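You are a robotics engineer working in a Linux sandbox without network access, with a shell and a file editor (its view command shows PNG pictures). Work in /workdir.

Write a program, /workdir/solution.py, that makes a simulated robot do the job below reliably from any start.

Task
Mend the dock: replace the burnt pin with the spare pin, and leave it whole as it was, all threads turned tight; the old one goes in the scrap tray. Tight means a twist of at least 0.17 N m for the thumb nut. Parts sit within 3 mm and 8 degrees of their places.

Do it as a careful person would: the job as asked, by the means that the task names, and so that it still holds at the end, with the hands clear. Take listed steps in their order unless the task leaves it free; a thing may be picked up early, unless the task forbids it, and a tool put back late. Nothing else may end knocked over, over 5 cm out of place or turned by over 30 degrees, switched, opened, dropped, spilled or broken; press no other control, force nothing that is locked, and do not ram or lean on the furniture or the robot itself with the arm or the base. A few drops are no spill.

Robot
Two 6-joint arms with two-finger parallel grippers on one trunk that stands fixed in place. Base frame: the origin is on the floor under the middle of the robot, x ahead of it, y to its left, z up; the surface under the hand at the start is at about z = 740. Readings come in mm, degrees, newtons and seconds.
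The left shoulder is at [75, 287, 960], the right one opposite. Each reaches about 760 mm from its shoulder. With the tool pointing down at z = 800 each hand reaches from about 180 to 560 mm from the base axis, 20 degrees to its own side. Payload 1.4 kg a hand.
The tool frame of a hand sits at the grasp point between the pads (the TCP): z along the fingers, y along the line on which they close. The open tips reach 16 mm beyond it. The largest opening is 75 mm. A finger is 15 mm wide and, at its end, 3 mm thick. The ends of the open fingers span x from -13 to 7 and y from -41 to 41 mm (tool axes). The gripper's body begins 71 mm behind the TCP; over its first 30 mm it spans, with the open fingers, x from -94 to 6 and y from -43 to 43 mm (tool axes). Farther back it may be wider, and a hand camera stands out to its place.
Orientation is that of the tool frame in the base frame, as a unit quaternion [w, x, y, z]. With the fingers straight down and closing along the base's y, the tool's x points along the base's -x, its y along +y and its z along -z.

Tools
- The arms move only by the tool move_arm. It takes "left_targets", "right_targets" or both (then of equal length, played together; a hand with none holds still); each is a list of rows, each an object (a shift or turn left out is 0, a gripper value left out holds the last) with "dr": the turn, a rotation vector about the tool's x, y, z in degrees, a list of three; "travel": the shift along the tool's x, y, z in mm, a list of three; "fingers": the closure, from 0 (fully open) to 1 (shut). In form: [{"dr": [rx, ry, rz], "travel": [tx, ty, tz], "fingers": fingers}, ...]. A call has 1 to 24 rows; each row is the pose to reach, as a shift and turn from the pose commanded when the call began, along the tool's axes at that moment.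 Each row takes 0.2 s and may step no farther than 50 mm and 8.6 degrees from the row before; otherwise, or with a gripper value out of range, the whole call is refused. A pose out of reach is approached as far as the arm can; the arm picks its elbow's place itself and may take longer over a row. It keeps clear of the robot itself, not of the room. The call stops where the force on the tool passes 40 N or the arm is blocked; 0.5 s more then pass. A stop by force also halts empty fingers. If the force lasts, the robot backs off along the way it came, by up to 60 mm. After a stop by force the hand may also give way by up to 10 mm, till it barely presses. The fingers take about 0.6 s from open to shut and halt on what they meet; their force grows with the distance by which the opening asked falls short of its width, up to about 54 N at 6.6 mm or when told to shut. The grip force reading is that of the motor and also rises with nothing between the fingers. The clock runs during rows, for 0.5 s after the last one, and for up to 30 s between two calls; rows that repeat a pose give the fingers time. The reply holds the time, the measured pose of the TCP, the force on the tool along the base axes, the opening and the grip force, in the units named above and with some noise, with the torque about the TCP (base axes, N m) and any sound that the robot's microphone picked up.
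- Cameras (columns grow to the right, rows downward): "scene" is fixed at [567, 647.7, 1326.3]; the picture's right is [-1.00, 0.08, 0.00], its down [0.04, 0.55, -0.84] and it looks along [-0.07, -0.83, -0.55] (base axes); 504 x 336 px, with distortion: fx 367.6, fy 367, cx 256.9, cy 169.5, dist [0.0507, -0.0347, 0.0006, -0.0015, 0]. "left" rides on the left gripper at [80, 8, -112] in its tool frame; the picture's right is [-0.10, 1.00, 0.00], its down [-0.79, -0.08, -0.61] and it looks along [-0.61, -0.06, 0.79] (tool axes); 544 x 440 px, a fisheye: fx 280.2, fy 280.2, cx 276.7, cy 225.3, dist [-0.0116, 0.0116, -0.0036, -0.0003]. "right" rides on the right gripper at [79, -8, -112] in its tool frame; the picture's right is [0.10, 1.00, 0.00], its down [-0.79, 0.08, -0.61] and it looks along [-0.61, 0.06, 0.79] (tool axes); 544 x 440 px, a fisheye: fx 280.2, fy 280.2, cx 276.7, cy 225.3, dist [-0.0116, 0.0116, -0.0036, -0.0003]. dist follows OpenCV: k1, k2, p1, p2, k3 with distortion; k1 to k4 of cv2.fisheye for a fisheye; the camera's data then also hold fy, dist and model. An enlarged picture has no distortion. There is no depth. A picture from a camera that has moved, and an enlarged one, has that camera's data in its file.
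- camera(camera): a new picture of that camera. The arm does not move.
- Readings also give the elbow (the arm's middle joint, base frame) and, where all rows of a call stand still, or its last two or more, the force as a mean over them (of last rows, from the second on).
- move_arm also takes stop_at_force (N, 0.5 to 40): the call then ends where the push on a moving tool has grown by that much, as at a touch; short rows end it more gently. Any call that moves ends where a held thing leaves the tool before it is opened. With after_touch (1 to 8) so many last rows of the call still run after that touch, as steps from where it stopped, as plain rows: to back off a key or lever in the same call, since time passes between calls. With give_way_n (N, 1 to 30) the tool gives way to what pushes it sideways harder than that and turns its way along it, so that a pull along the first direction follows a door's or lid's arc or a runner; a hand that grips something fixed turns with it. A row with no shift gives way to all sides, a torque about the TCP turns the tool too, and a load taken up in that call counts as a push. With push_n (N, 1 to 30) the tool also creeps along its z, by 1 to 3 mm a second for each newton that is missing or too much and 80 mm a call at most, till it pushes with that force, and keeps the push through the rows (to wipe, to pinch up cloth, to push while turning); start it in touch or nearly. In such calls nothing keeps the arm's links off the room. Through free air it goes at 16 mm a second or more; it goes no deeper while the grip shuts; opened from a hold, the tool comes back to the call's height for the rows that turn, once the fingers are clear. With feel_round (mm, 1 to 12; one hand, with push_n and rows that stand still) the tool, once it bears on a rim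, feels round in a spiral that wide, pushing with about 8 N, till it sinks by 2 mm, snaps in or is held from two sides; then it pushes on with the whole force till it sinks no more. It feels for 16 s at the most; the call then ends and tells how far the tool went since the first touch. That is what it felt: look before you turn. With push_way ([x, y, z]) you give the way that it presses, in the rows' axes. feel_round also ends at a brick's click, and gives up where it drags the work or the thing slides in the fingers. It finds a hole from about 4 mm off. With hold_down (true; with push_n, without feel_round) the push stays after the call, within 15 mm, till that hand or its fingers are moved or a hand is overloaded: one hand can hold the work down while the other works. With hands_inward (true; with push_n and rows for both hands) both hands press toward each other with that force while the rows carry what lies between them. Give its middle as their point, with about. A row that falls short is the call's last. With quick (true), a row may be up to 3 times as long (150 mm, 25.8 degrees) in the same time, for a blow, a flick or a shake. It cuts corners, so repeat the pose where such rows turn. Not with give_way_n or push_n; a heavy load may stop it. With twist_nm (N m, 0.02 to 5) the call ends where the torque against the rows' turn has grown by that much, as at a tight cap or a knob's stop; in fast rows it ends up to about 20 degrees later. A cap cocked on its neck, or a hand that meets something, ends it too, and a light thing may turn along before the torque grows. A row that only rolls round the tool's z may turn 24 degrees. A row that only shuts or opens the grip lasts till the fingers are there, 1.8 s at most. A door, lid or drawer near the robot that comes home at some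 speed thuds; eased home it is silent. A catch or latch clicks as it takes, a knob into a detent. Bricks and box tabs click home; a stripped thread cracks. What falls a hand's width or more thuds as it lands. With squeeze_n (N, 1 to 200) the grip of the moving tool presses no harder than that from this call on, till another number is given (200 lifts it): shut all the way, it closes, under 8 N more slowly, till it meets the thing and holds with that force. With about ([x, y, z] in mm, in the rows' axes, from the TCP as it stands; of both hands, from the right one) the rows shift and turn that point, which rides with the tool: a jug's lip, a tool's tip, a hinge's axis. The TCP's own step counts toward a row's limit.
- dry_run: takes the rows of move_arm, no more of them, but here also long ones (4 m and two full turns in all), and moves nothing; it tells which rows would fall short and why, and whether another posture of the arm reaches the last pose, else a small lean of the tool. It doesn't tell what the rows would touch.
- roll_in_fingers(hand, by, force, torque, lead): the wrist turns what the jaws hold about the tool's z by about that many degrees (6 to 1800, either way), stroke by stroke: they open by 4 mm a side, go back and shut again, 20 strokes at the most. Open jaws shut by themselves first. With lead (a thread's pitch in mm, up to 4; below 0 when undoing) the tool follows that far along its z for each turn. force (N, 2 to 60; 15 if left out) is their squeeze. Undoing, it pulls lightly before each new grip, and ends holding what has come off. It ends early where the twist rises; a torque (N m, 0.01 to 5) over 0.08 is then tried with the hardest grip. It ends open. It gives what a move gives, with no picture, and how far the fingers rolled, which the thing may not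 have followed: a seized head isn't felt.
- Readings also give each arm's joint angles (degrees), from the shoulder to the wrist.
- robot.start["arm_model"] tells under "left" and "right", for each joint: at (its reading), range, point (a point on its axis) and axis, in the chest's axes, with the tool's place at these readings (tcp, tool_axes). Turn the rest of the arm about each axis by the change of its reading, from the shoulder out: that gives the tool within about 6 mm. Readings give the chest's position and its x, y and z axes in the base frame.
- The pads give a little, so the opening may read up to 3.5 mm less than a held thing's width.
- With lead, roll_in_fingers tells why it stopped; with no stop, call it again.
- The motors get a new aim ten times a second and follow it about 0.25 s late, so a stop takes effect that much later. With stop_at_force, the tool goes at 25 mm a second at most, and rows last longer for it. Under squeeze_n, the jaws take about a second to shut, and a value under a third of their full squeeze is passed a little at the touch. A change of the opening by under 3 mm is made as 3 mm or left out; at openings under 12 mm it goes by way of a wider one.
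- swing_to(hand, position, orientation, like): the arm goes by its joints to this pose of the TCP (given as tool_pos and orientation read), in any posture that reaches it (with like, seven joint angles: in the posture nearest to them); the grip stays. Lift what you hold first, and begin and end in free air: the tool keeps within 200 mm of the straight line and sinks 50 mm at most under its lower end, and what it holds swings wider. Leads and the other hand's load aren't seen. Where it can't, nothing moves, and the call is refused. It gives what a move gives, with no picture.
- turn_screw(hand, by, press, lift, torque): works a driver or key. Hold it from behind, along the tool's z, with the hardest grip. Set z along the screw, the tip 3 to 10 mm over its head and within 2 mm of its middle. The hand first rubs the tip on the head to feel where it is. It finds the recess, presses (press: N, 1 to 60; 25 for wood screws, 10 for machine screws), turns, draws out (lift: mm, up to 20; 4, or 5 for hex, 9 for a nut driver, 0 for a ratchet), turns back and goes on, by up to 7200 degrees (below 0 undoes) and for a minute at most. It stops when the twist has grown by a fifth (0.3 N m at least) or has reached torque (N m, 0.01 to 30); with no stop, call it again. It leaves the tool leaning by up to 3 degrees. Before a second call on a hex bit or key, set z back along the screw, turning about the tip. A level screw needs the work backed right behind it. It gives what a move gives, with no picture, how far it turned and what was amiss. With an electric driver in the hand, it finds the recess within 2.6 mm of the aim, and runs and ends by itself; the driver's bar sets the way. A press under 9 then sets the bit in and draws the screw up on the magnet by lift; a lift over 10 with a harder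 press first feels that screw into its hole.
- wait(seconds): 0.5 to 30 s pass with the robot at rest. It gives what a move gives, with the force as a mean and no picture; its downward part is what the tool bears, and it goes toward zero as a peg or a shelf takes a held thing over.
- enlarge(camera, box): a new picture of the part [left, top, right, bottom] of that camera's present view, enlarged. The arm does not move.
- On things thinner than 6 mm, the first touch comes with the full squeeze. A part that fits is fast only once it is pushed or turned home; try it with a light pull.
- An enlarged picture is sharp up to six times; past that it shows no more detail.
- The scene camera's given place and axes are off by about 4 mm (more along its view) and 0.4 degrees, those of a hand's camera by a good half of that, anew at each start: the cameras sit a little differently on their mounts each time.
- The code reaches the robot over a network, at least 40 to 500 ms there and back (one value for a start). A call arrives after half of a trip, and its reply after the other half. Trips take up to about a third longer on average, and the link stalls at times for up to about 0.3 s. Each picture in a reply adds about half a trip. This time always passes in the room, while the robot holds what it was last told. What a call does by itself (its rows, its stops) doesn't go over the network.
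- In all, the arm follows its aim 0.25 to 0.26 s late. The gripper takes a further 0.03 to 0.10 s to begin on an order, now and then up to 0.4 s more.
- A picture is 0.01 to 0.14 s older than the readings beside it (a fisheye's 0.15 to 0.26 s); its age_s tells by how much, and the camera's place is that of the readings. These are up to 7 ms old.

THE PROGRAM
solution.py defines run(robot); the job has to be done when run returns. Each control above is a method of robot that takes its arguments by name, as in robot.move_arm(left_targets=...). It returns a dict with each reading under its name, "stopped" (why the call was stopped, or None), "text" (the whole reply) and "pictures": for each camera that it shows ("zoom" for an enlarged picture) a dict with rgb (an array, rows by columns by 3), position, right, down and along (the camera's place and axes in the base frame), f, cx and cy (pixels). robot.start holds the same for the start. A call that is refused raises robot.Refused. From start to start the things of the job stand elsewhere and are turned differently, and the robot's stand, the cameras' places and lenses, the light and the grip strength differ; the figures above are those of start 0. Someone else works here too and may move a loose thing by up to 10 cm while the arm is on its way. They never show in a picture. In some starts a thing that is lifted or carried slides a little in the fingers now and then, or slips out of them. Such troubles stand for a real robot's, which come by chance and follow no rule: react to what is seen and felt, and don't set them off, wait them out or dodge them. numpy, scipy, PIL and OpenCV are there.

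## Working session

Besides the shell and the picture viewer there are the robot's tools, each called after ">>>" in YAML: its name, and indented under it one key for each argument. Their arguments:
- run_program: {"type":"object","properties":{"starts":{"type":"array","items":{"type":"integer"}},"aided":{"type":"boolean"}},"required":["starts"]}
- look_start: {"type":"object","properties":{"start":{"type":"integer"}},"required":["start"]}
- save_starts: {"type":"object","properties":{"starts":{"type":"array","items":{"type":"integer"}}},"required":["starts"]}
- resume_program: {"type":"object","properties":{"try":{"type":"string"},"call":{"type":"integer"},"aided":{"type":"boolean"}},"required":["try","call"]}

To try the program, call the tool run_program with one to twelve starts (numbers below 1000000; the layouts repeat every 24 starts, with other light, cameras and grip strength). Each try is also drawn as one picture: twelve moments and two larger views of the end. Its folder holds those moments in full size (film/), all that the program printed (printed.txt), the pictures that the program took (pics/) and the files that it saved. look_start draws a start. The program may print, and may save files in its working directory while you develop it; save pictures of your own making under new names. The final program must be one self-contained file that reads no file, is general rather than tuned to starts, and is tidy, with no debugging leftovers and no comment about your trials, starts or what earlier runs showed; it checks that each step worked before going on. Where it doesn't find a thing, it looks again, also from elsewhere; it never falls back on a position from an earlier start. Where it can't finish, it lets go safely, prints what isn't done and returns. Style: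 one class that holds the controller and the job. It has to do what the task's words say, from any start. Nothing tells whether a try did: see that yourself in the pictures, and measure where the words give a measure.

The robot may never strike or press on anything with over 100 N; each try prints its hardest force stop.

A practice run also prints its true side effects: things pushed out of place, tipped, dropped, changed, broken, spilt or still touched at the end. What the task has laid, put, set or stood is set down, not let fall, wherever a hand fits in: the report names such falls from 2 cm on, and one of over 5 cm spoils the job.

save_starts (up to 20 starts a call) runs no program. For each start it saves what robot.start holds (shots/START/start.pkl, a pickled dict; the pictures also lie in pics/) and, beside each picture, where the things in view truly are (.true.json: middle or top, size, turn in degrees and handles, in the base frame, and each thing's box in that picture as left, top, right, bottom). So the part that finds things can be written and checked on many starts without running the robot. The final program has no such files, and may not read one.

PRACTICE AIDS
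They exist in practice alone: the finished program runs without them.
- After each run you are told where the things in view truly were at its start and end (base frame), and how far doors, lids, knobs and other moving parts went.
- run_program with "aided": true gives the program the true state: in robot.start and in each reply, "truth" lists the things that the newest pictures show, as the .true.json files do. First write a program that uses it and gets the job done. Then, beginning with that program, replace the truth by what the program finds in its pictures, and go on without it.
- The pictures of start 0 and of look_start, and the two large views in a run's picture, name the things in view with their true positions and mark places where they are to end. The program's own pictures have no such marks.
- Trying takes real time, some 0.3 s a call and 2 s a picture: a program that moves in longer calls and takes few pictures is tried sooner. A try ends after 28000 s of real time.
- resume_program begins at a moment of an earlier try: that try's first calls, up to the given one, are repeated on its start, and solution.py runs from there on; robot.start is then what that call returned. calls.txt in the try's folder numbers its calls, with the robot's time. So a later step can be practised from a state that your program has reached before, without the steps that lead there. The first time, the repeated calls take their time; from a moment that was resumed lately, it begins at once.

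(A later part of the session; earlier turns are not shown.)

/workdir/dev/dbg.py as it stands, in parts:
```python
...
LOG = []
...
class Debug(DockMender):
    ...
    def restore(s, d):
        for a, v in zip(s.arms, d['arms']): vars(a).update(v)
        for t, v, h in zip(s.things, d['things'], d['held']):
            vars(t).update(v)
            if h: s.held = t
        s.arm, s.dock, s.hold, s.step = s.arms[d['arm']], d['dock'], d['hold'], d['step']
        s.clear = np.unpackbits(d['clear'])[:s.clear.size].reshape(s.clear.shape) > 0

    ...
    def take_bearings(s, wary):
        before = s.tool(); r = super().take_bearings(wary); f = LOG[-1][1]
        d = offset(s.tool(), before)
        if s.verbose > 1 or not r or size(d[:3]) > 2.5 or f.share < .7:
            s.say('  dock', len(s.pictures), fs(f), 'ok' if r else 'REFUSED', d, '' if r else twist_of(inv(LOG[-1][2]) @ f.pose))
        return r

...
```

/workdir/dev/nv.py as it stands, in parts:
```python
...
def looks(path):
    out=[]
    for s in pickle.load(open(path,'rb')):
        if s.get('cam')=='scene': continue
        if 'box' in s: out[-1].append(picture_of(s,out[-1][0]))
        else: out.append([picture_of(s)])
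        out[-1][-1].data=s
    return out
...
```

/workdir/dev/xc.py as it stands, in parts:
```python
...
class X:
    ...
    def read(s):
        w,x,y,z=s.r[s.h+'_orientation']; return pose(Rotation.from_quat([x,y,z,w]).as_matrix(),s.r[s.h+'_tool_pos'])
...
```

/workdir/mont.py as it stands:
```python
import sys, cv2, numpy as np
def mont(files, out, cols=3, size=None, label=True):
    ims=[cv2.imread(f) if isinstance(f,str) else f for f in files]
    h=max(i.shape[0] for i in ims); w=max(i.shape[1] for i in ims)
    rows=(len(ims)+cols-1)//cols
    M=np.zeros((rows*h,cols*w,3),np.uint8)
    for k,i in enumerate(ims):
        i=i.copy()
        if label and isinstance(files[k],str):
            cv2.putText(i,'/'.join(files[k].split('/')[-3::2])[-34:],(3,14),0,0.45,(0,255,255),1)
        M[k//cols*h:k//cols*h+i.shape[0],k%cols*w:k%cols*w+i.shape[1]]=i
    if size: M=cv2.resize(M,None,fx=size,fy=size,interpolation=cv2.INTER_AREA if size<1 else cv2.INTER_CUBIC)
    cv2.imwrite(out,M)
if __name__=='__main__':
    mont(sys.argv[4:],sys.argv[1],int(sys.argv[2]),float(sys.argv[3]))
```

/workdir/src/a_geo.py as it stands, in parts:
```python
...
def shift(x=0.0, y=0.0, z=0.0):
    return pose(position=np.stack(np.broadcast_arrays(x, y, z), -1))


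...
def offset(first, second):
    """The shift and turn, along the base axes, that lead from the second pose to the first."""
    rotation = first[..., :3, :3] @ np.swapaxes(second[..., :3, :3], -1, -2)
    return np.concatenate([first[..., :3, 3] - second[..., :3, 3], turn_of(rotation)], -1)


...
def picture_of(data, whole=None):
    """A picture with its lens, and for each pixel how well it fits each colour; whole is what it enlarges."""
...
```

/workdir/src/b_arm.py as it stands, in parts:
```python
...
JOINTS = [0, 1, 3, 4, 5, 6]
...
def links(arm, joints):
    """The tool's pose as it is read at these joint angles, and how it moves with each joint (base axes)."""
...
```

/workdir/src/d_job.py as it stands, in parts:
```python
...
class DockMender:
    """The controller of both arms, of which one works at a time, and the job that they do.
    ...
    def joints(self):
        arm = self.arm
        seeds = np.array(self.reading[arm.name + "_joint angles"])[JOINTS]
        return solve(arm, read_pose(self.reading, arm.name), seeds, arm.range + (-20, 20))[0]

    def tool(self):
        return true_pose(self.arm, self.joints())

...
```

>>> run_program:
  starts: [0,8]

```text
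start 0: the program ran to its end; ended at 406 s after 250 calls; force stops 0; side effects: dock bridge is still touched; picture: runs/013_start0/film.png
truly, at the start (base frame, mm): spare pin middle [400.0, -263.0, 762.0], turned 66.0 degrees; insulating bridge middle [500.0, -150.0, 799.0], turned -90.0 degrees; dock ring middle [500.0, -150.0, 814.0], turned -90.0 degrees; thumb nut middle [500.0, -78.0, 823.0], turned -90.0 degrees; thumb nut middle [500.0, -222.0, 823.0], turned -90.0 degrees; dock scrap top [560.0, 150.0, 744.0], turned -90.0 degrees; spares board middle [540.0, -350.0, 750.0], turned -90.0 degrees; scrap tray middle [560.0, 150.0, 757.0], turned -90.0 degrees
truly, at the end (base frame, mm): blue pin middle [500.0, -173.0, 784.0], turned -90.0 degrees; spare pin middle [400.0, -263.0, 762.0], turned 66.0 degrees; insulating bridge middle [270.0, -395.0, 979.0], turned 151.0 degrees; dock ring middle [402.0, 67.0, 750.0], turned -90.0 degrees; thumb nut middle [390.0, -73.0, 752.0], turned 3.0 degrees; thumb nut middle [385.0, -134.0, 752.0], turned 9.0 degrees; burnt pin middle [500.0, -150.0, 784.0], turned -90.0 degrees; dock scrap top [560.0, 150.0, 744.0], turned -90.0 degrees; spares board middle [540.0, -350.0, 750.0], turned -90.0 degrees; scrap tray middle [560.0, 150.0, 757.0], turned -90.0 degrees
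.1 -0.2] T[-0.09, 0.02, 0.02] w7.2
 234   375  466 r     steer [-79.6 171.5  18.1] miss [-0.8 -1.3 -4.3 -0.2  0.1 -0. ] lead [-0.1  2.4 -0.6  0.7  0.1 -0. ] F[ 0.1 -0.5  1.9] T[0.04, 0.12, 0.03] w7.2
 234   375  466 r   press -> 1.3 z [-1.1 -4.3] miss [-0.8 -1.3 -4.3 -0.2  0.1 -0. ] F[ 0.1 -0.5  1.9] T[0.04, 0.12, 0.03] w7.2
 234   375  466 r     before opening p[-78.8 172.7  22.4] h34 l15 F[ 0.1 -0.5  1.9] T[0.04, 0.12, 0.03] w7.2
 238   380  471 r   dock 1 0.88/112 ok [-0.1  0.  -0.1 -0.   0.   0.1] 
 239   380  472 r   dock 2 0.86/110 ok [-0.1 -0.  -0.1 -0.  -0.   0. ] 
 239   380  472 r   measure ring 0.86/357 [-99.4 217.1   1.1   0.4   0.2  -0. ] by [ 0.5 -0.8 -0.3]
 239   380  472 r ===== 4 take off the bridge
 239   380  473 r plan bridge right final cost 2.0 from p[ 0.4 -3.8 73. ] h-266 l15 to p[-192.3   59.4   19. ] h-266 l15 0.6s
 239   380  473 r travel p[  0.4  -3.8 107. ] h-266 l15 q [ 18  51  61  66  76 -76]
 242   387  479 r   dock 1 0.96/275 ok [ 0.1  0.4  0.2  0.1 -0.3  0.1] 
 243   387  481 r   dock 2 0.96/609 ok [ 0.1  0.  -0.  -0.  -0.  -0. ] 
 243   387  481 r   measure bridge 0.99/298 [ 0.  -0.1 54.5 -0.2 -0.2 -0. ] by [-0.4  0.1  0.5]
 244   389  482 r     steer [-0.  -3.6 81.5] miss [-1.7 -1.9 -7.6 -0.4  0.2 -0.2] lead [-1.4 -0.4 -4.2  0.   0.2 -0.1] F[-0.2 -0.7  0.5] T[-0.01, 0.0, -0.02] w68.4
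 245   390  483 r     steer [-0.  -3.6 77.5] miss [ 0.2  0.   0.8 -0.2  0.  -0. ] lead [-1.2 -0.3 -3.9 -0.2  0.3 -0.2] F[ 1.5  0.5 -0.4] T[0.0, 0.04, -0.02] w68.4
 246   391  484 r     steer [-0.  -3.6 73.5] miss [-0.   0.5 -0.  -0.2  0.  -0. ] lead [-1.2  0.1 -4.  -0.3  0.3 -0.2] F[-1.3  0.1  0.4] T[-0.01, 0.06, -0.02] w68.4
 247   392  485 r     steer [-0.  -3.6 73.5] miss [ 0.1 -0.2  2.8  0.1 -0.3  0. ] lead [-1.1 -0.1 -3.1 -0.3  0.  -0.2] F[-0.6 -0.7  0.5] T[0.0, 0.01, 0.01] w68.4
 247   392  485 r   lower ok 4 z [-7.6  0.8 -0.   2.8] miss [ 0.1 -0.2  2.8  0.1 -0.3  0. ] lead [-1.1 -0.1 -3.1] F[-0.6 -0.7  0.5] T[0.0, 0.01, 0.01] w68.4
 248   393  487 r     shut p[-0.2 -3.9 70.7] h-266 l15 F[1.5 0.6 0. ] T[-0.15, 0.04, 0.01] w47.7
 249   396  490 r   rise 52 -> 45 True F[-1.3  0.7 -1.9] T[0.0, 0.0, -0.01] w47.7
Stopped: there is no way to move the bridge. Not done: take off the bridge; put the burnt pin in the scrap tray; fit the spare pin; fit the bridge; fit the ring; put on and tighten thumb nut 1; put on and tighten thumb nut 2.
 249   396  494 r travel p[-235.2 -244.9  250. ] h-25 l10 q [-23  -7 109  72  91   2]
 250   406  505 r END

start 8: the program ran to its end; ended at 585 s after 290 calls; force stops 0; side effects: dock bridge is still touched; picture: runs/013_start8/film.png
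truly, at the start (base frame, mm): spare pin middle [414.0, -224.0, 762.0], turned 175.0 degrees; insulating bridge middle [500.0, -50.0, 799.0], turned -90.0 degrees; dock ring middle [500.0, -50.0, 814.0], turned -90.0 degrees; thumb nut middle [500.0, 22.0, 823.0], turned -90.0 degrees; thumb nut middle [500.0, -122.0, 823.0], turned -90.0 degrees; dock scrap top [560.0, 250.0, 744.0], turned -90.0 degrees; scrap tray middle [560.0, 250.0, 757.0], turned -90.0 degrees; spares board middle [540.0, -250.0, 750.0], turned -90.0 degrees
truly, at the end (base frame, mm): blue pin middle [500.0, -73.0, 784.0], turned -90.0 degrees; spare pin middle [414.0, -224.0, 762.0], turned 175.0 degrees; insulating bridge middle [285.0, -414.0, 978.0], turned 154.0 degrees; dock ring middle [298.0, -7.0, 750.0], turned -90.0 degrees; thumb nut middle [398.0, 31.0, 752.0], turned 30.0 degrees; thumb nut middle [395.0, -48.0, 752.0], turned 38.0 degrees; burnt pin middle [500.0, -50.0, 784.0], turned -90.0 degrees; dock scrap top [560.0, 250.0, 744.0], turned -90.0 degrees; scrap tray middle [560.0, 250.0, 757.0], turned -90.0 degrees; spares board middle [540.0, -250.0, 750.0], turned -90.0 degrees
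-9.9]
 275   549  651 r ===== 4 take off the bridge
 275   549  651 r plan bridge right final cost 2.2 from p[-0.7 -6.2 72.9] h-268 l30 to p[-98.4 214.7  18.9] h-268 l30 0.6s
 275   549  651 r travel p[ -0.7  -6.2 106.9] h-268 l30 q [ 25  44  73  44  62 -63]
 278   556  658 r   dock 1 0.94/279 ok [-0.6  1.   1.4  0.2 -0.5 -0. ] 
 279   556  660 r   dock 2 0.95/587 ok [ 0.1 -0.2 -0.  -0.  -0.  -0. ] 
 279   556  660 r   measure bridge 0.99/283 [-0.1 -0.5 54.4 -0.1 -0.5  0. ] by [ 0.7 -0.1  0.4]
 280   560  662 r     steer [-0.2 -6.4 81.3] miss [-2.  -0.4 -6.  -0.1  0.2  0.4] lead [-1.9 -0.8 -4.4 -0.2  0.2  0.3] F[-0.6  0.5 -0.2] T[-0.03, 0.01, -0.01] w67.9
 281   561  663 r     steer [-0.2 -6.4 77.3] miss [ 0.   0.4  0.5 -0.1  0.   0. ] lead [-1.9 -0.5 -4.3 -0.3  0.2  0.3] F[0.5 0.  0. ] T[-0.03, 0.03, -0.02] w67.9
 282   563  664 r     steer [-0.2 -6.4 73.3] miss [ 1.   0.7  1.9 -0.1 -0.2  0.1] lead [-1.1  0.1 -3.7 -0.4  0.1  0.4] F[-2.3 -1.1 -0.7] T[-0.01, 0.01, -0.06] w67.9
 283   564  665 r     steer [-0.2 -6.4 73.3] miss [ 0.3  0.8  2.1 -0.2 -0.  -0.1] lead [-0.8  0.8 -3.1 -0.6  0.1  0.3] F[-1.4  0.1  0.4] T[0.01, 0.0, -0.05] w67.9
 284   565  666 r     steer [-0.2 -6.4 73.3] miss [ 1.4 -1.8  1.4 -0.  -0.1 -0.4] lead [ 0.3 -0.6 -2.6 -0.6 -0.   0.1] F[-2.9 -1.7 -0.4] T[0.02, -0.03, 0.03] w67.9
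 285   566  667 r     steer [-0.2 -6.4 73.3] miss [-1.3 -0.6  0.1  0.  -0.1 -0.2] lead [-0.8 -1.1 -2.6 -0.6 -0.1 -0.1] F[-1.   0.1 -0.2] T[0.04, 0.0, -0.01] w67.9
 286   567  667 r     steer [-0.2 -6.4 73.3] miss [-0.5 -0.1  3.2 -0.1 -0.2  0.1] lead [-1.2 -1.2 -1.6 -0.7 -0.2  0. ] F[ 1.2  0.2 -0.3] T[0.01, -0.01, 0.01] w67.9
 287   568  668 r     steer [-0.2 -6.4 73.3] miss [ 1.3  0.5  4.   0.1 -0.2  0.1] lead [-0.1 -0.8 -0.4 -0.6 -0.4  0.1] F[-0.8  0.2 -0.3] T[0.03, 0.0, -0.02] w67.9
 287   568  668 r   lower ok 8 z [-6.   0.5  1.9  2.1  1.4  0.1  3.2  4. ] miss [ 1.3  0.5  4.   0.1 -0.2  0.1] lead [-0.1 -0.8 -0.4] F[-0.8  0.2 -0.3] T[0.03, 0.0, -0.02] w67.9
 288   570  670 r     shut p[-1.3 -7.3 69.2] h-268 l30 F[-0.1  0.1 -0.1] T[0.03, 0.0, 0.02] w47.7
 289   572  673 r   rise 52 -> 48 True F[ 0.4 -0.1 -1.9] T[0.02, 0.0, 0.01] w47.7
Stopped: there is no way to move the bridge. Not done: take off the bridge; put the burnt pin in the scrap tray; fit the spare pin; fit the bridge; fit the ring; put on and tighten thumb nut 1; put on and tighten thumb nut 2.
 289   572  680 r travel p[-218.5 -365.7  250. ] h-25 l10 q [-29  -8 109  65  88  -3]
 290   585  693 r END
```

```bash
ls /workdir/runs
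```

```text
002_start0
003_start0
004_start0
005_start0
006_start0
007_start0
008_start0
009_start0
010_start0
011_start0
012_start0
013_start0
013_start8
```

```bash
cd /workdir; grep -v "steer\|before opening\|shut p" runs/013_start0/printed.txt | cut -c1-190 | head -95
```

```text
   0     0    0 r ===== 0 look at the dock
   0     0    0 l travel p[290.  409.9 990. ] h25 l10 q [-26  -3 105  69  90  -1]
   1     5    4 r travel p[ 289.8 -410.1  990. ] h-25 l10 q [-25  -3 105  69  90  -1]
   2     9    7 r travel p[ 403.7 -122.8  956. ] h26 l15 q [27 21 84 60 90  1]
   6    16   16 r   guesses bridge 3635 [(0.42, [494, -159, 792, 1, -2, 6]), (0.42, [494, -157, 792, 2, -1, 7])]
   6    16   16 r calibrate True ['0.88/251', '0.94/248', '0.94/247'] mount [  79.9   -6.9 -110.8  -30.4  -27.7   81. ] state [ -0.2  -0.3  -0.2  -3.1  -1.4   0.2 -11.2  -8.8   0.6] dock [ 5
   6    16   16 r travel p[-235.2 -244.9  250. ] h-25 l10 q [-23  -2 104  72  92   2]
   7    22   20 l travel p[-76.5  78.6 175.2] h-45 l30 q [46 40 68 42 90  1]
  11    30   28 l   guesses bridge 2709 [(0.34, [513, -175, 798, 2, 1, 3]), (0.31, [516, -181, 795, -1, -1, -1])]
  11    30   29 l calibrate True ['0.86/253', '0.93/256', '0.93/257'] mount [  78.9    6.5 -107.6  -28.4  -31.3   91.8] state [-1.6  0.3  0.2  3.8  0.6  1.5  3.1 -9.1 -0.1] dock [ 506.4 -148
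  13    32   32 l   dock 1 0.90/267 ok [-0.  -0.1  0.1  0.  -0.  -0. ] 
  14    32   34 l   dock 2 0.94/1018 ok [ 0.2 -0.2 -0.7  0.   0.1 -0.2] 
  14    32   34 l   way None
  14    32   34 l   guesses scrap tray 2284 [(0.48, [47, 291, 1, 0, 0, 91]), (0.45, [60, 295, -2, 0, 0, 4])]
  14    32   34 l   measure scrap tray 0.84/26 [ 48.4 292.    0.3   1.   -0.3  89.4] by [ 1.   0.6 -0.9]
  14    32   34 l   guesses spare pin 165 [(0.73, [-99, -118, -5, 0, -1, -9]), (0.7, [-101, -105, 11, 63, 73, -63])]
  15    32   36 l   measure spare pin 0.95/136 [ -98.9 -117.3   -2.9   -0.8   -0.2  -10.9] by [0.2 0.2 2.3]
  15    32   36 l travel p[-91.7   8.2 122.7] h-5 l40 q [ 59  53  59  37 120  43]
  18    38   41 l   dock 1 0.95/303 ok [ 3.   0.1 -2.3  1.3  0.6  0.1] 
  19    38   42 l   dock 2 0.94/814 ok [ 0.5  0.  -0.4  0.   0.2 -0.1] 
  19    38   43 l   way None
  19    38   43 l travel p[-174.7  572.9  250. ] h25 l10 q [-25   0 101  65  90  -3]
  20    45   47 r travel p[-59.4  -8.9 199.1] h19 l15 q [20 31 75 63 92  1]
  23    51   52 r   dock 1 0.93/287 ok [ 3.2  3.1 -0.3 -0.  -0.3  0. ] 
  24    51   54 r   dock 2 0.96/952 ok [ 0.2  0.1 -0.6 -0.1  0.1 -0. ] 
  24    51   55 r   way [ 0.  -0.1 54.   0.   0.  -0. ]
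  24    51   55 r travel p[-21.5 -21.5 147.2] h62 l15 q [ 17  40  71  61  80 -45]
  27    56   59 r   dock 1 0.95/368 ok [-0.8  1.4  0.1 -0.3  0.1  0.2] 
  28    56   61 r   dock 2 0.93/1146 ok [ 0.   0.1 -0.7 -0.1 -0.2 -0.1] 
  28    56   61 r ===== 1 take off thumb nut 1
  28    56   62 r strokes right 11 [-105.8  124.2]
  28    56   62 r travel p[  1.  -69.3 133.4] h-106 l11 q [  9  48  61  80 100 115]
  31    62   70 r   dock 1 0.76/233 ok [ 1.5  1.8 -0.2 -0.1 -0.1  0.2] 
  32    62   72 r   dock 2 0.63/492 ok [-0.2  0.3 -0.3  0.  -0.  -0.1] 
  38    69   77 r   lower ok 6 z [-4.2 -1.1  3.   5.9  4.4  4.3] miss [ 0.3  0.1  4.3 -0.1 -0.   0.1] lead [1.5 0.  0.8] F[-0.2  0.2  0.5] T[-0.02, 0.01, -0.01] w38.0
  78   149  179 r plan thumb nut right final cost 0.8 from p[ -3.4 -72.9 108.5] h19 l15 to p[-118.9   16.2   32.5] h19 l15 0.9s
  78   149  179 r travel p[ -3.4 -72.9 142.5] h19 l15 q [10 40 72 56 89 -9]
  81   154  185 r   dock 1 0.97/347 ok [-0.3  0.4  0.3  0.   0.   0.2] 
  82   154  188 r   dock 2 0.97/835 ok [ 0.3 -0.6 -0.7  0.1  0.  -0. ] 
  82   154  188 r   measure thumb nut 0.87/149 [ -0.2 -72.5  76.7   0.3  -0.2   0.4] by [-0.2 -0.5  0.7]
  90   163  195 r   lower ok 8 z [-3.1 -3.3  0.6  0.5 -0.4 -0.4  1.2  1.6] miss [ 0.4  0.1  1.6 -0.  -0.3  0.1] lead [-1.1 -0.6 -1.2] F[ 0.5  0.6 -0.4] T[-0.02, -0.02, 0.03] w42.2
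  92   166  200 r   rise 30 -> 30 True F[-0.1  0.5 -0.7] T[-0.04, -0.01, 0.02] w23.8
  92   166  200 r plan thumb nut right final cost 0.8  to p[-119.5   16.    31. ] h19 l15 0.4s
  92   166  200 r travel p[-119.5   16.    53. ] h19 l15 q [ 27  31 109  29  93   7]
  95   172  210 r   dock 1 0.89/72 ok [ 0.5 -1.3  0.6 -0.2 -0.2 -0.2] 
  96   172  213 r   load ['0.82/135'] [-0.3 -0.   0.2 -0.1  0.   0. ] at [-114.2   15.6   27.1    0.2    0.1    0. ]
  96   172  213 r   dock 2 0.89/85 ok [ 0.2 -0.1 -0.1 -0.  -0.   0. ] 
 101   178  220 r   lower ok 5 z [-5.2 -0.1  0.3  0.7  0.6] miss [0.2 0.  0.6 0.4 0.4 0.2] lead [-0.7 -0.2 -1.9] F[ 0.  -0.3  0.3] T[0.05, 0.0, -0.01] w23.8
 103   180  223 r   press -> 0.7 z [-0.  -3.7] miss [-0.   0.2 -3.7  0.3  0.   0.2] F[-1.4 -0.2  2.6] T[0.03, 0.0, -0.02] w23.8
 107   184  229 r   dock 1 0.91/100 ok [-0.1  0.1  0.  -0.   0.   0. ] 
 108   184  231 r   dock 2 0.91/106 ok [-0.1 -0.   0.  -0.   0.   0. ] 
 108   184  231 r   measure thumb nut 0.73/171 [-115.8   16.8    1.1    0.2   -0.3    0. ] by [-0.4 -0.   0.5]
 108   184  231 r ===== 2 take off thumb nut 2
 108   184  232 r strokes right 16 [-49.1 110.9]
 108   184  232 r travel p[ -2.2  75.  133.5] h-49 l16 q [ 27  63  33  85 106  76]
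 111   193  240 r   dock 1 0.91/269 ok [-3.1 -2.7 -3.  -0.1  0.4 -0.1] 
 112   193  243 r   dock 2 0.92/723 ok [ 0.  -0.2 -1.3 -0.2 -0.  -0. ] 
 118   200  249 r   lower ok 6 z [-2.3 -1.9  0.7  0.4  0.5  0.5] miss [ 0.   0.1  0.5  0.  -0.2 -0.2] lead [-0.5 -0.7 -0.1] F[1.  0.  0.1] T[0.01, -0.02, -0.04] w37.8
 178   304  381 r plan thumb nut right final cost 1.0 from p[ -4.1  69.6 108.6] h34 l22 to p[-115.1   74.6   32.6] h34 l22 0.7s
 178   304  381 r travel p[ -4.1  69.6 142.6] h34 l22 q [26 44 67 50 89 -8]
 181   310  387 r   dock 1 0.92/334 ok [ 1.5 -1.5 -0.3 -0.2 -0.1 -0.1] 
 182   310  389 r   dock 2 0.91/686 ok [ 0.3  0.2 -0.9 -0.2  0.  -0.1] 
 182   310  389 r   measure thumb nut 0.86/214 [-0.2 72.2 76.3  0.1 -0.2  1. ] by [-0.2  0.2  0.3]
 185   314  392 r   lower ok 3 z [-5.2  0.5  0.2] miss [-0.1  0.1  0.2 -0.1 -0.  -0.1] lead [-1.3 -0.2 -4. ] F[ 0.8 -0.1 -1.1] T[-0.02, -0.04, 0.01] w41.7
 187   318  397 r   rise 30 -> 25 True F[ 0.6  0.4 -0.5] T[0.01, -0.03, 0.0] w23.8
 187   318  397 r plan thumb nut right final cost 1.0  to p[-115.3   74.4   31.1] h34 l22 0.4s
 187   318  397 r travel p[-115.3   74.4   53.1] h34 l22 q [ 34  32 110  20  91  -1]
 190   324  406 r   dock 1 0.94/176 ok [-0.1 -1.7  0.4 -0.1 -0.2 -0.1] 
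 191   324  408 r   load ['0.92/162'] [-0.4  0.   0.6 -0.1 -0.3  0. ] at [-109.8   75.4   24.7    0.3   -0.4    0.2]
 191   324  408 r   dock 2 0.91/194 ok [ 1.3 -0.4 -1.  -0.  -0.2 -0.2] 
 199   332  417 r   lower ok 8 z [-0.8  0.7 -0.8  0.2  0.2  0.3  0.4  0.3] miss [-0.4  0.3  0.3  0.2  0.  -0.1] lead [-1.7  0.5 -0.4] F[ 0.3  0.  -0.6] T[0.01, 0.03, 0.01] w23.8
 201   334  419 r   press -> -0.8 z [-2.2 -2.2] miss [-0.9 -0.6 -2.2 -0.3  0.2 -0.1] F[0.  0.7 0.8] T[0.01, 0.01, -0.01] w23.8
 205   339  424 r   dock 1 0.92/222 ok [-0.6  0.4  0.4 -0.1 -0.   0.2] 
 206   339  426 r   dock 2 0.93/261 ok [ 0.  -0.   0.1  0.   0.   0. ] 
 206   339  426 r   measure thumb nut 0.82/210 [-110.8   78.     0.7    0.3   -0.4    0.1] by [-0.8  0.3  1.5]
 206   339  426 r ===== 3 take off the ring
 206   339  427 r plan ring right final cost 1.6 from p[ 21.2 -45.6  88.5] h34 l15 to p[-78.8 171.5  24.5] h34 l15 0.8s
 206   339  427 r travel p[ 21.2 -45.6 122.5] h34 l15 q [ 13  49  61  59  86 -21]
 209   347  433 r   dock 1 0.96/394 ok [-0.2  0.7  0.8 -0.  -0.1  0.1] 
 210   347  435 r   dock 2 0.93/817 ok [ 0.   0.  -0.2 -0.1 -0.  -0. ] 
 210   347  435 r   measure ring 0.97/399 [-0.6 -0.5 64.2  0.  -0.   0.1] by [-0.   0.   0.2]
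 218   356  442 r   lower ok 8 z [-7.6 -0.7  1.8  1.6  2.8  5.6  5.3  3.7] miss [-0.1 -0.3  3.7  0.3  0.   0.3] lead [ 0.  -0.4  2.1] F[-0.2 -0.7  0. ] T[0.02, 0.01, 0.02] w25.9
 220   360  446 r   rise 42 -> 42 True F[ 0.  -0.1 -0.8] T[-0.01, -0.01, 0.02] w7.3
 220   360  446 r plan ring right final cost 1.6  to p[-78.7 171.6  21.3] h34 l15 0.2s
 220   360  446 r travel p[-78.7 171.6  43.3] h34 l15 q [41 57 66 46 93  6]
 223   365  453 r   dock 1 0.80/99 ok [ 2.5 -2.9 -0.6 -0.2  0.2 -0.1] 
 224   365  455 r   load ['0.89/264'] [-1.  -0.3 -0.1 -0.1  0.2  0.2] at [-96.  210.8  25.4  -0.2   0.5  -0.1]
 224   365  455 r   dock 2 0.81/128 ok [ 0.2 -0.1 -0.4 -0.  -0.   0. ] 
 232   373  464 r   lower ok 8 z [-1.7 -1.2 -1.7 -1.3 -1.3  0.3  0.3  1.8] miss [ 0.1  0.4  1.8  0.1 -0.   0. ] lead [-0.1  2.4 -0.6] F[-0.8 -0.8 -1.2] T[0.0, 0.01, 0.02] w7.3
 234   375  466 r   press -> 1.3 z [-1.1 -4.3] miss [-0.8 -1.3 -4.3 -0.2  0.1 -0. ] F[ 0.1 -0.5  1.9] T[0.04, 0.12, 0.03] w7.2
 238   380  471 r   dock 1 0.88/112 ok [-0.1  0.  -0.1 -0.   0.   0.1] 
 239   380  472 r   dock 2 0.86/110 ok [-0.1 -0.  -0.1 -0.  -0.   0. ] 
 239   380  472 r   measure ring 0.86/357 [-99.4 217.1   1.1   0.4   0.2  -0. ] by [ 0.5 -0.8 -0.3]
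 239   380  472 r ===== 4 take off the bridge
 239   380  473 r plan bridge right final cost 2.0 from p[ 0.4 -3.8 73. ] h-266 l15 to p[-192.3   59.4   19. ] h-266 l15 0.6s
```

```bash
cd /workdir; grep -v "steer\|before opening\|shut p\|dock [12] 0.[89].* ok" runs/013_start8/printed.txt | cut -c1-190 | head -90; grep "before opening\|shut p" runs/013_start8/printed.txt | sed -n '1,8p;26,40p'
```

```text
   0     0    0 r ===== 0 look at the dock
   0     0    0 l travel p[290.4 410.  990. ] h25 l10 q [-26  -3 105  69  90  -1]
   1     5    3 r travel p[ 290.2 -410.   990. ] h-25 l10 q [-26  -3 105  69  90  -1]
   2    10    6 r travel p[ 403.3 -124.   955.5] h26 l15 q [27 21 85 59 90  1]
   6    17   16 r   guesses bridge 2729 [(0.49, [512, -25, 793, 2, 0, 2]), (0.47, [512, -26, 795, 0, 1, -179])]
   6    17   16 r calibrate True ['0.82/243', '0.95/198', '0.95/200'] mount [  75.6   -9.8 -105.7  -30.7  -27.6   81.1] state [ 0.2  0.3  0.2  3.4  1.2 -0.1 12.6  9.4  0.2] dock [495.9 -37. 
   6    17   16 r travel p[-218.5 -365.7  250. ] h-25 l10 q [-29  -5 106  65  88  -3]
   7    24   20 l travel p[-64.6  42.7 192. ] h-38 l20 q [39 37 66 57 90  1]
  11    32   30 l   guesses bridge 3421 [(0.57, [493, -51, 794, 0, 0, 0]), (0.55, [493, -49, 794, -3, 2, -179])]
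  11    32   31 l calibrate True ['0.86/243', '0.92/263', '0.92/264'] mount [  79.4    7.6 -111.4  -28.4  -31.3   91.8] state [ -0.7  -0.1  -0.1  -0.5   2.7   0.8 -16.1   1.4   1.3] dock [49
  14    36   37 l   way [ 0.2  0.5 54.   0.   0.  -0. ]
  14    36   37 l   guesses scrap tray 2684 [(0.6, [63, 305, -3, 0, -2, 0]), (0.52, [58, 303, 2, 0, 0, 0])]
  14    36   37 l   measure scrap tray 0.91/29 [ 66.5 306.   -7.5   0.2  -0.4  -0.4] by [ 3.2  1.2 -4.3]
  14    36   37 l   guesses spare pin 122 [(0.69, [-89, -165, 10, 59, 74, -58]), (0.65, [-87, -173, 0, 0, -1, -6])]
  15    36   39 l   measure spare pin 0.71/76 [ -89.2 -161.    12.8   75.3  -60.    80.9] by [0.  4.1 2.9]
  15    36   39 l travel p[-54.8  -8.4 139.1] h3 l25 q [ 44  54  50  59 105  43]
  19    44   46 l travel p[-189.9  453.8  250. ] h25 l10 q [-23   0 102  69  88   1]
  20    51   51 r travel p[-61.7 -23.  203. ] h31 l15 q [32 31 72 58 89  1]
  24    59   61 r travel p[-21.1 -29.6 151.1] h72 l15 q [ 29  41  67  56  79 -42]
  28    65   69 r ===== 1 take off thumb nut 1
  28    65   70 r strokes right 11 [-85. 135.]
  28    65   70 r travel p[ -0.2 -69.1 133.4] h-85 l11 q [ 22  46  62  71  99 107]
  40    84   89 r   lower ok 8 z [-1.9 -0.8 -2.1  1.4 -0.1 -0.1  2.6  4.1] miss [ 1.4  0.8  4.1  0.2 -0.3  0.2] lead [ 0.8 -1.4 -0.5] F[0.9 0.6 0. ] T[0.05, 0.04, -0.01] w38.0
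  84   178  207 r plan thumb nut right final cost 0.7 from p[ -3.4 -72.9 108.5] h17 l15 to p[-108.5   -1.8   32.5] h47 l15 1.4s
  84   178  207 r travel p[ -3.4 -72.9 142.5] h17 l15 q [23 39 72 49 91  6]
  88   184  217 r   measure thumb nut 0.84/138 [  0.  -72.3  76.6   0.3  -0.2   0.6] by [ 0.  -0.3  0.6]
  96   195  225 r   lower ok 8 z [-5.  -0.2 -0.5  1.4 -0.1  0.2  1.8  2.7] miss [-0.2  1.6  2.7 -0.  -0.2  0.2] lead [ 0.1 -1.5 -1.3] F[1.5 1.3 0.9] T[0.0, 0.04, -0.03] w42.5
  98   199  231 r   rise 30 -> 29 True F[-0.1  0.4 -0.1] T[-0.03, -0.03, 0.0] w23.6
  98   199  232 r plan thumb nut right final cost 0.7  to p[-108.7   -2.2   30.1] h47 l15 0.6s
  98   199  232 r travel p[-108.7   -2.2   52.1] h47 l15 q [ 38  35 102  24  87  -8]
 102   205  245 r   load ['0.83/136'] [ 0.2  0.1  0.2 -0.3  0.   0.1] at [-103.5   -3.6   26.6    0.1   -0.1   29.4]
 108   214  255 r   lower ok 6 z [-4.6  2.  -0.   0.5  0.6  0.5] miss [ 0.1  0.1  0.5 -0.  -0.   0. ] lead [ 0.2 -0.2 -0.8] F[-0.6 -0.8  0.1] T[0.0, 0.0, 0.03] w23.6
 110   216  258 r   press -> 0.4 z [-1.5 -3.4] miss [-0.2 -1.2 -3.4 -0.2 -0.  -0.1] F[ 0.3 -0.1  3.4] T[-0.01, 0.02, -0.02] w23.6
 115   222  270 r   measure thumb nut 0.69/163 [-105.8    2.     1.     0.3   -0.3   30.3] by [-0.1 -0.   0.6]
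 115   222  270 r ===== 2 take off thumb nut 2
 115   222  270 r strokes right 28 [-30.5 109.5]
 115   222  270 r travel p[ -4.7  75.  133.4] h-30 l28 q [ 42  66  26  76 115  71]
 118   232  281 r   dock 1 0.96/356 REFUSED [0. 0. 0. 0. 0. 0.] [ 6.7  7.5  4.5  0.3 -0.4  0.2]
 120   235  284 r   dock 1 0.94/350 REFUSED [0. 0. 0. 0. 0. 0.] [ 6.8  7.7  4.5  0.4 -0.4  0.2]
 127   244  296 r   lower BLOCKED 4 z [ 3.9 -0.6 -2.5 -3.8] miss [-0.1  0.4 -3.8 -0.3  0.   0.1] lead [0.7 1.7 6.2] F[-1.1 -2.1 -0.2] T[-0.03, 0.02, 0.03] w37.6
 195   432  511 r plan thumb nut right final cost 1.0 from p[ -3.4  68.6 108.6] h47 l23 to p[-106.6   77.3   32.6] h47 l23 1.0s
 195   432  511 r travel p[ -3.4  68.6 142.6] h47 l23 q [37 52 52 50 85 -9]
 199   438  518 r   measure thumb nut 0.83/205 [ 0.2 72.  76.3  0.2 -0.2  3.7] by [ 0.2 -0.   0.3]
 202   443  521 r   lower BLOCKED 3 z [ 3.3  0.  -3.6] miss [ 0.3  0.3 -3.6 -0.3 -0.1  0. ] lead [0.9 0.8 3.7] F[-1.  -0.8 -0.3] T[0.04, -0.04, -0.02] w41.6
Beginning anew: the fingers missed the thumb nut.
 204   447  525 r plan thumb nut right final cost 1.0 from p[ -3.8  69.3 108.9] h36 l22 to p[-105.5   76.6   32.6] h62 l22 1.5s
 204   447  525 r travel p[ -3.8  69.3 142.9] h36 l22 q [37 51 52 50 90  2]
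 208   452  532 r   measure thumb nut 0.79/187 [-0.1 72.3 76.5  0.3 -0.2  4.3] by [-0.3  0.3  0.2]
 216   464  539 r   lower ok 8 z [-1.3 -3.5  0.1  0.6 -1.9 -1.9 -1.5  1.9] miss [ 0.6  0.7  1.9  0.2 -0.2  0. ] lead [ 0.2 -0.7  0.5] F[0.1 0.  1. ] T[-0.02, -0.02, 0.04] w41.6
 218   468  544 r   rise 30 -> 31 True F[ 0.3 -0.1 -0.2] T[0.02, -0.01, 0.01] w23.8
 218   468  544 r plan thumb nut right final cost 0.9  to p[-106.    75.7   31.2] h62 l22 0.4s
 218   468  544 r travel p[-106.    75.7   53.2] h62 l22 q [ 45  40  93  21  83 -16]
 222   474  556 r   load ['0.90/160'] [-0.5  0.1  0.3 -0.4 -0.   0.2] at [-100.4   76.1   21.6   -0.4    0.2   29.3]
 226   480  563 r   lower ok 4 z [-2.8 -1.1 -0.4 -0.5] miss [ 0.1 -0.2 -0.5 -0.  -0.   0. ] lead [-0.5 -0.9 -2.8] F[ 0.5  0.  -0.9] T[-0.03, -0.02, 0.0] w23.8
 228   482  565 r   press -> -0.3 z [ 0.5 -2.7] miss [-1.  -0.7 -2.7 -0.2 -0.  -0. ] F[-0.3  0.7  1.7] T[-0.02, 0.03, -0.03] w23.8
 233   488  574 r   measure thumb nut 0.73/188 [-102.8   80.9    0.9    0.2   -0.2   30.1] by [-0.6 -0.6  1.2]
 233   488  574 r ===== 3 take off the ring
 233   488  576 r plan ring right final cost 1.4 from p[-38.1  32.   88.5] h47 l15 to p[-241.7   96.9   24.5] h47 l15 1.6s
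 233   488  576 r travel p[-38.1  32.  122.5] h47 l15 q [ 36  46  65  49  86 -10]
 237   497  585 r   measure ring 0.93/335 [-0.2 -0.7 64.   0.1  0.   0. ] by [ 0.   0.1 -0. ]
 245   508  594 r   lower ok 8 z [-5.2  1.2  1.5  4.6  4.4  3.2  3.   1.3] miss [-0.1 -1.   1.3 -0.   0.2 -0.1] lead [ 0.8 -0.1  1.7] F[-2.2 -1.1 -0.6] T[0.03, -0.01, 0.06] w25.7
 247   512  598 r   rise 42 -> 43 True F[-1.5 -2.4 -0.8] T[0.07, -0.01, 0.0] w6.7
 247   512  599 r plan ring right final cost 1.4  to p[-240.4   98.2   24.9] h47 l15 0.1s
 247   512  599 r travel p[-240.4   98.2   46.9] h47 l15 q [ 62  34 105  22  93  15]
 250   518  608 r   dock 1 0.72/107 ok [ 0.3 -2.6 -0.4 -0.5 -0.  -0.5] 
 251   518  610 r   load ['0.90/291'] [-1.5  0.2  0.8 -0.7  0.1 -1.2] at [-202.6   62.9   23.5    0.1    0.6    1. ]
 251   518  610 r   dock 2 0.71/211 ok [ 0.8 -0.1 -0.8  0.1 -0.1  0.1] 
   !! None | right hand out of reach, approached as far as the arm can: row 1 (row 1: the arm would meet the robot's body; short by 4.0 mm and 1.0 degrees) right joints allow a turn about th
Beginning anew: the arm was stopped.
 254   524  615 r plan ring right final cost 1.4  to p[-241.6   77.8   24.9] h46 l15 0.1s
 254   524  615 r travel p[-241.6   77.8   46.9] h46 l15 q [ 61  31 110  20  93  15]
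 257   527  621 r   dock 1 0.68/99 ok [-1.   0.7 -0.3 -0.1 -0.1  0.3] 
 258   527  623 r   load ['0.88/265'] [-0.1  0.   0.1 -0.2  0.  -0.1] at [-207.2   43.8   21.4   -0.6   -0.     0.5]
 258   527  623 r   dock 2 0.68/173 ok [-0.5  0.2 -0.4 -0.  -0.1  0. ] 
 262   533  629 r   lower ok 4 z [-1.8 -2.1 -1.8 -0.2] miss [-0.2  0.2 -0.2  0.4 -0.2  0. ] lead [0.9 1.9 1.6] F[-1.8 -0.7 -0.4] T[0.05, 0.0, -0.03] w6.7
   !! None | right hand out of reach, approached as far as the arm can: row 2 (row 2: the arm would meet the robot's body; short by 6.0 mm and 0.0 degrees) right joints allow a turn about th
Beginning anew: the arm was stopped.
 263   535  630 r plan ring right final cost 1.4  to p[-241.6   77.8   24.9] h46 l15 0.1s
 263   535  631 r travel p[-241.6   77.8   46.9] h46 l15 q [ 61  31 110  20  93  15]
 266   538  636 r   dock 1 0.68/100 ok [-0.2 -0.2 -0.2 -0.  -0.1 -0.1] 
 267   538  638 r   load ['0.89/285'] [-0.   0.   0.1 -0.1  0.  -0. ] at [-204.2   44.9   19.3    0.2    0.3    0. ]
 267   538  638 r   dock 2 0.66/198 ok [-0.  -0.1 -0.3  0.  -0.1  0. ] 
 268   541  640 r   lower BLOCKED 1 z [-3.7] miss [-1.2 -2.3 -3.7 -0.7 -0.1  0. ] lead [-0.5 -0.9  1.6] F[-0.8 -0.1 -0.1] T[0.04, -0.01, -0.03] w6.7
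 270   543  643 r   press -> 10.7 z [-3.1 -3.6] miss [-0.5 -1.5 -3.6 -0.3 -0.3  0.2] F[ 0.3 -0.1  0.3] T[0.01, 0.02, 0.0] w6.7
 275   549  651 r   measure ring 0.88/320 [-204.    43.8    0.4    0.    -0.1   -0.1] by [ 0.3 -1.8 -9.9]
 275   549  651 r ===== 4 take off the bridge
 275   549  651 r plan bridge right final cost 2.2 from p[-0.7 -6.2 72.9] h-268 l30 to p[-98.4 214.7  18.9] h-268 l30 0.6s
 275   549  651 r travel p[ -0.7  -6.2 106.9] h-268 l30 q [ 25  44  73  44  62 -63]
 279   556  660 r   measure bridge 0.99/283 [-0.1 -0.5 54.4 -0.1 -0.5  0. ] by [ 0.7 -0.1  0.4]
 287   568  668 r   lower ok 8 z [-6.   0.5  1.9  2.1  1.4  0.1  3.2  4. ] miss [ 1.3  0.5  4.   0.1 -0.2  0.1] lead [-0.1 -0.8 -0.4] F[-0.8  0.2 -0.3] T[0.03, 0.0, -0.02] w67.9
  41    85   90 r     shut p[  0.1 -70.2 100. ] h-85 l11 F[ 0.7  0.3 -0.5] T[-0.02, -0.02, -0.03] w23.8
  42    88   96 r     before opening p[  0.3 -74.1 101.3] h-239 l11 F[ 3.5  1.1 -1.7] T[-0.11, 0.26, -0.06] w23.8
  45    94  102 r     shut p[ -0.4 -68.5 104.9] h-85 l11 F[-1.2 -0.2  0.3] T[0.05, -0.27, 0.02] w23.6
  46    96  109 r     before opening p[  0.8 -74.9 106. ] h-239 l11 F[ 2.1  1.1 -0.6] T[-0.04, 0.34, -0.04] w23.6
  49   102  115 r     shut p[  0.2 -70.  105.1] h-85 l11 F[-0.9 -1.4  0.9] T[-0.07, 0.18, -0.06] w23.2
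  50   105  121 r     before opening p[ -0.3 -73.9 105.7] h-239 l12 F[-3.5 -0.3  0.5] T[0.18, 0.11, -0.01] w23.2
  53   111  127 r     shut p[ -0.2 -70.3 105.3] h-85 l11 F[-0.7 -0.1  0.6] T[0.09, -0.18, -0.02] w23.2
  54   114  133 r     before opening p[ -0.3 -73.7 105.9] h-239 l12 F[0.  1.1 0.3] T[-0.02, 0.28, -0.04] w23.2
 129   249  306 r     before opening p[ -0.4  68.4 107.5] h-258 l28 F[-6.1 -1.1 -0.3] T[0.24, -0.06, -0.03] w23.8
 132   256  313 r     shut p[ -5.6  74.  109.7] h-30 l28 F[1.8 1.1 2. ] T[-0.16, 0.13, -0.04] w23.0
 133   260  323 r     before opening p[ -1.   68.4 110.2] h-257 l28 F[-5.1 -2.1  0.7] T[0.14, -0.15, -0.03] w22.9
 136   267  330 r     shut p[ -6.   72.3 107.3] h-30 l29 F[ 0.2 -0.4  0.6] T[-0.22, 0.17, -0.01] w23.8
 137   272  339 r     before opening p[ -1.3  69.2 109. ] h-258 l29 F[ 0.4  0.5 -0.6] T[-0.04, 0.58, -0.05] w23.8
 140   278  347 r     shut p[ -6.   72.4 105.3] h-30 l28 F[-0.4  0.2  0.7] T[0.18, -0.15, -0.03] w23.4
 141   283  356 r     before opening p[ -0.4  68.2 106.4] h-258 l29 F[-3.4 -0.8 -0.8] T[0.11, 0.17, -0.03] w23.4
 144   290  364 r     shut p[ -6.2  72.1 104.8] h-30 l28 F[-1.4 -1.3  0. ] T[0.12, -0.09, 0.03] w23.6
 145   294  373 r     before opening p[ -1.3  69.1 106.8] h-257 l29 F[ 1.6  1.  -1. ] T[0.04, 0.4, 0.0] w23.6
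 148   300  380 r     shut p[ -5.8  72.4 107.9] h-30 l28 F[-1.4 -1.9  1. ] T[0.03, -0.04, 0.04] w23.8
 149   305  387 r     before opening p[ -0.2  69.  109.8] h-258 l29 F[3.8 2.4 2.1] T[0.04, 0.2, -0.03] w23.8
 152   311  394 r     shut p[ -6.7  72.6 104.9] h-30 l28 F[-2.2 -1.5 -0.1] T[0.0, -0.02, -0.01] w23.2
 153   316  400 r     before opening p[ -1.1  69.2 106.1] h-257 l28 F[-4.2 -2.3 -1.1] T[0.19, 0.08, -0.03] w23.0
 156   322  406 r     shut p[ -6.1  72.8 105.6] h-30 l28 F[-0.6 -1.3 -0.2] T[0.02, -0.06, -0.02] w23.8
 157   326  410 r     before opening p[ -1.6  70.  106.8] h-257 l29 F[-3.7 -0.8 -1.9] T[0.14, 0.08, -0.03] w23.8
```

```bash
cd /workdir/dev; cat >> nv.py <<'E'
def load_run(name):
    """(mender, looks): each look is restored by at(i)"""
    g={}; src=''.join(open(f'/workdir/src/{f}.py').read() for f in ('d_job',))+open('/workdir/dev/dbg.py').read()
    exec(src,globals()); np.set_printoptions(precision=2,suppress=True,linewidth=200)
    from PIL import Image
    d=f'/workdir/runs/{name}'; import os
    f=d+'/start.pkl'
    if not os.path.exists(f): f=sorted(glob.glob('/workdir/runs/*_'+name.split('_')[1]+'/start.pkl'))[-1]
    S=pickle.load(open(f,'rb')); m=Debug(Record(start=S,n=0)); m.t0=time.time(); m.step=0; m.shots=[]; L=pickle.load(open(d+'/looks.pkl','rb'))
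    def pic(n,whole=None):
        fs=glob.glob(f'{d}/pics/{n:03d}_*.png')
        if not fs or ('zoom' in fs[0])!=(whole is not None): return None
        j=json.load(open(fs[0][:-3]+'json')); j['rgb']=np.array(Image.open(fs[0]).convert('RGB')); return picture_of(j,whole)
    def at(n):
        l=[l for l in L if l['n']<=n][-1]; m.held=None; m.restore(l); m.reading=l['reading']; m.pictures=[pic(l['n'])]
        while (p:=pic(l['n']+len(m.pictures),m.pictures[0])) is not None: m.pictures.append(p)
        return l
    return m,L,at
E
cat > n4.py <<'E'
from nv import *
for name in ('013_start8','013_start0'):
  m,L,at=load_run(name); print(name); rows=[]
  for l in L[2:]:
    at(l['n'])
    if m.arm.name!='right': continue
    q=np.array(m.reading['right_joint angles'])[JOINTS]; qs=m.joints()
    rough=m.tool(); m.take_bearings(False) if 0 else DockMender.take_bearings(m,False); f=LOG[-1][1]
    rows.append((qs,m.tool(),f.count))
  rows=[r for r in rows if r[2]>150]
  Q=np.array([r[0] for r in rows]); T=np.array([r[1] for r in rows]); arm=m.arms[0]
  from scipy.optimize import least_squares
  def res(x): return (offset(T,shift(*x[6:9])@links(arm,Q+x[:6])[0])*[1,1,1,3,3,3]).ravel()
  x=least_squares(res,np.zeros(9),loss='soft_l1').x; print(x)
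  for q,r in zip(Q,res(x).reshape(-1,6)/[1,1,1,3,3,3]): print(q.round(),r)
E
python3 n4.py; cat /workdir/runs/013_start8/pics/118_right.json
```

```text
013_start8Traceback (most recent call last):
  File "/workdir/dev/n4.py", line 8, in <module>
    rough=m.tool(); m.take_bearings(False) if 0 else DockMender.take_bearings(m,False); f=LOG[-1][1]
                                                     ^^^^^^^^^^
NameError: name 'DockMender' is not defined
cat: /workdir/runs/013_start8/pics/118_right.json: No such file or directory
```

```bash
cd /workdir/dev; ls ../runs/013_start8/pics | head -12; ls ../runs/013_start8/pics | wc -l; sed -n 1,12p ../runs/013_start8/calls.txt; sed -i 's/^from nv import \*/import nv; from nv import */; s/m.take_bearings(False) if 0 else DockMender/nv.DockMender/; s/f=LOG/f=nv.LOG/' n4.py
```

```text
000_left.json
000_left.png
000_right.json
000_right.png
000_scene.json
000_scene.png
007_right.json
007_right.png
008_zoom.json
008_zoom.png
014_left.json
014_left.png
96
1 4.9 s move_arm
2 9.9 s move_arm
3 15.0 s move_arm
4 17.3 s wait
5 17.6 s camera
6 18.1 s enlarge
7 24.4 s move_arm
8 30.1 s move_arm
9 32.4 s wait
10 32.8 s camera
11 33.3 s enlarge
12 36.2 s wait
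```

```bash
cd /workdir/dev; python3 - <<'E'
s=open('nv.py').read()
s=s.replace("""        fs=glob.glob(f'{d}/pics/{n:03d}_*.png')
""","""        fs=[files[n]] if n in files else []
""").replace("""    def pic(n,whole=None):""","""    calls=[int(l.split()[0]) for l in open(d+'/calls.txt') if l.split()[-1] in ('camera','enlarge')]
    fl=sorted((f for f in glob.glob(d+'/pics/*.png') if not os.path.basename(f).startswith('000')),key=lambda f:int(os.path.basename(f).split('_')[0]))
    files=dict(zip(calls[::-1],fl[::-1]))
    def pic(n,whole=None):""")
open('nv.py','w').write(s)
E
python3 n4.py
```

```text
013_start8
[ 2.39  1.16 -1.05  4.27  1.69  1.85 18.31 -6.92 -0.69]
[32. 30. 73. 58. 89.  1.] [ 0.32  1.63  0.11  0.23 -0.09 -0.14]
[ 29.  41.  67.  57.  79. -42.] [-0.46  3.41  1.28  0.22 -0.41 -0.03]
[ 22.  46.  62.  71.  98. 107.] [ 0.29  3.7   1.19  0.67 -0.05 -0.13]
[23. 39. 73. 49. 90.  5.] [-0.43  3.05  0.87  0.33 -0.1   0.13]
[ 38.  34. 102.  25.  87.  -8.] [ 0.75 -0.59  1.16  0.08 -0.28 -0.13]
[ 39.  33. 100.  29.  86.  -8.] [-0.29  0.69  0.47  0.23 -0.12  0.1 ]
[ 42.  67.  25.  77. 115.  70.] [-3.22 -2.98 -1.77  0.01  0.24 -0.13]
[ 42.  67.  25.  77. 115.  70.] [-3.27 -3.02 -1.76 -0.05  0.23 -0.14]
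[ 42.  67.  25.  77. 115.  70.] [-2.71 -3.01 -2.5  -0.12  0.3  -0.16]
[37. 51. 52. 50. 85. -9.] [ 1.15  0.7  -0.25 -0.12 -0.27 -0.07]
[37. 51. 51. 51. 89.  2.] [ 1.02  1.12  0.05 -0.1  -0.09  0.02]
[ 45.  40.  93.  21.  83. -15.] [ 2.03 -1.26  0.2  -0.16 -0.31 -0.34]
[ 45.  38.  92.  24.  83. -15.] [ 1.04 -1.1  -0.15 -0.2  -0.14 -0.18]
[ 36.  45.  66.  50.  86. -10.] [ 0.25  2.38  1.45  0.2  -0.02  0.11]
[ 62.  34. 105.  22.  92.  14.] [ 0.94 -1.43 -0.16 -0.2   0.04 -0.34]
[ 61.  31. 110.  20.  93.  15.] [-0.14 -0.51 -0.94 -0.19 -0.15  0.03]
[ 60.  31. 110.  20.  92.  15.] [-0.73 -0.64 -1.39 -0.24 -0.29 -0.02]
[ 60.  27. 107.  27.  93.  15.] [ 0.04 -1.18 -1.21 -0.25 -0.22 -0.13]
[ 25.  44.  73.  45.  62. -63.] [-0.7   2.3   2.17  0.28 -0.36  0.02]
013_start0Traceback (most recent call last):
  File "/workdir/dev/n4.py", line 8, in <module>
    rough=m.tool(); nv.DockMender.take_bearings(m,False); f=nv.LOG[-1][1]
                    ~~~~~~~~~~~~~~~~~~~~~~~~~~~^^^^^^^^^
  File "<string>", line 220, in take_bearings
  File "<string>", line 806, in match
  File "<string>", line 806, in match
  File "<string>", line 806, in match
  [Previous line repeated 995 more times]
RecursionError: maximum recursion depth exceeded
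```

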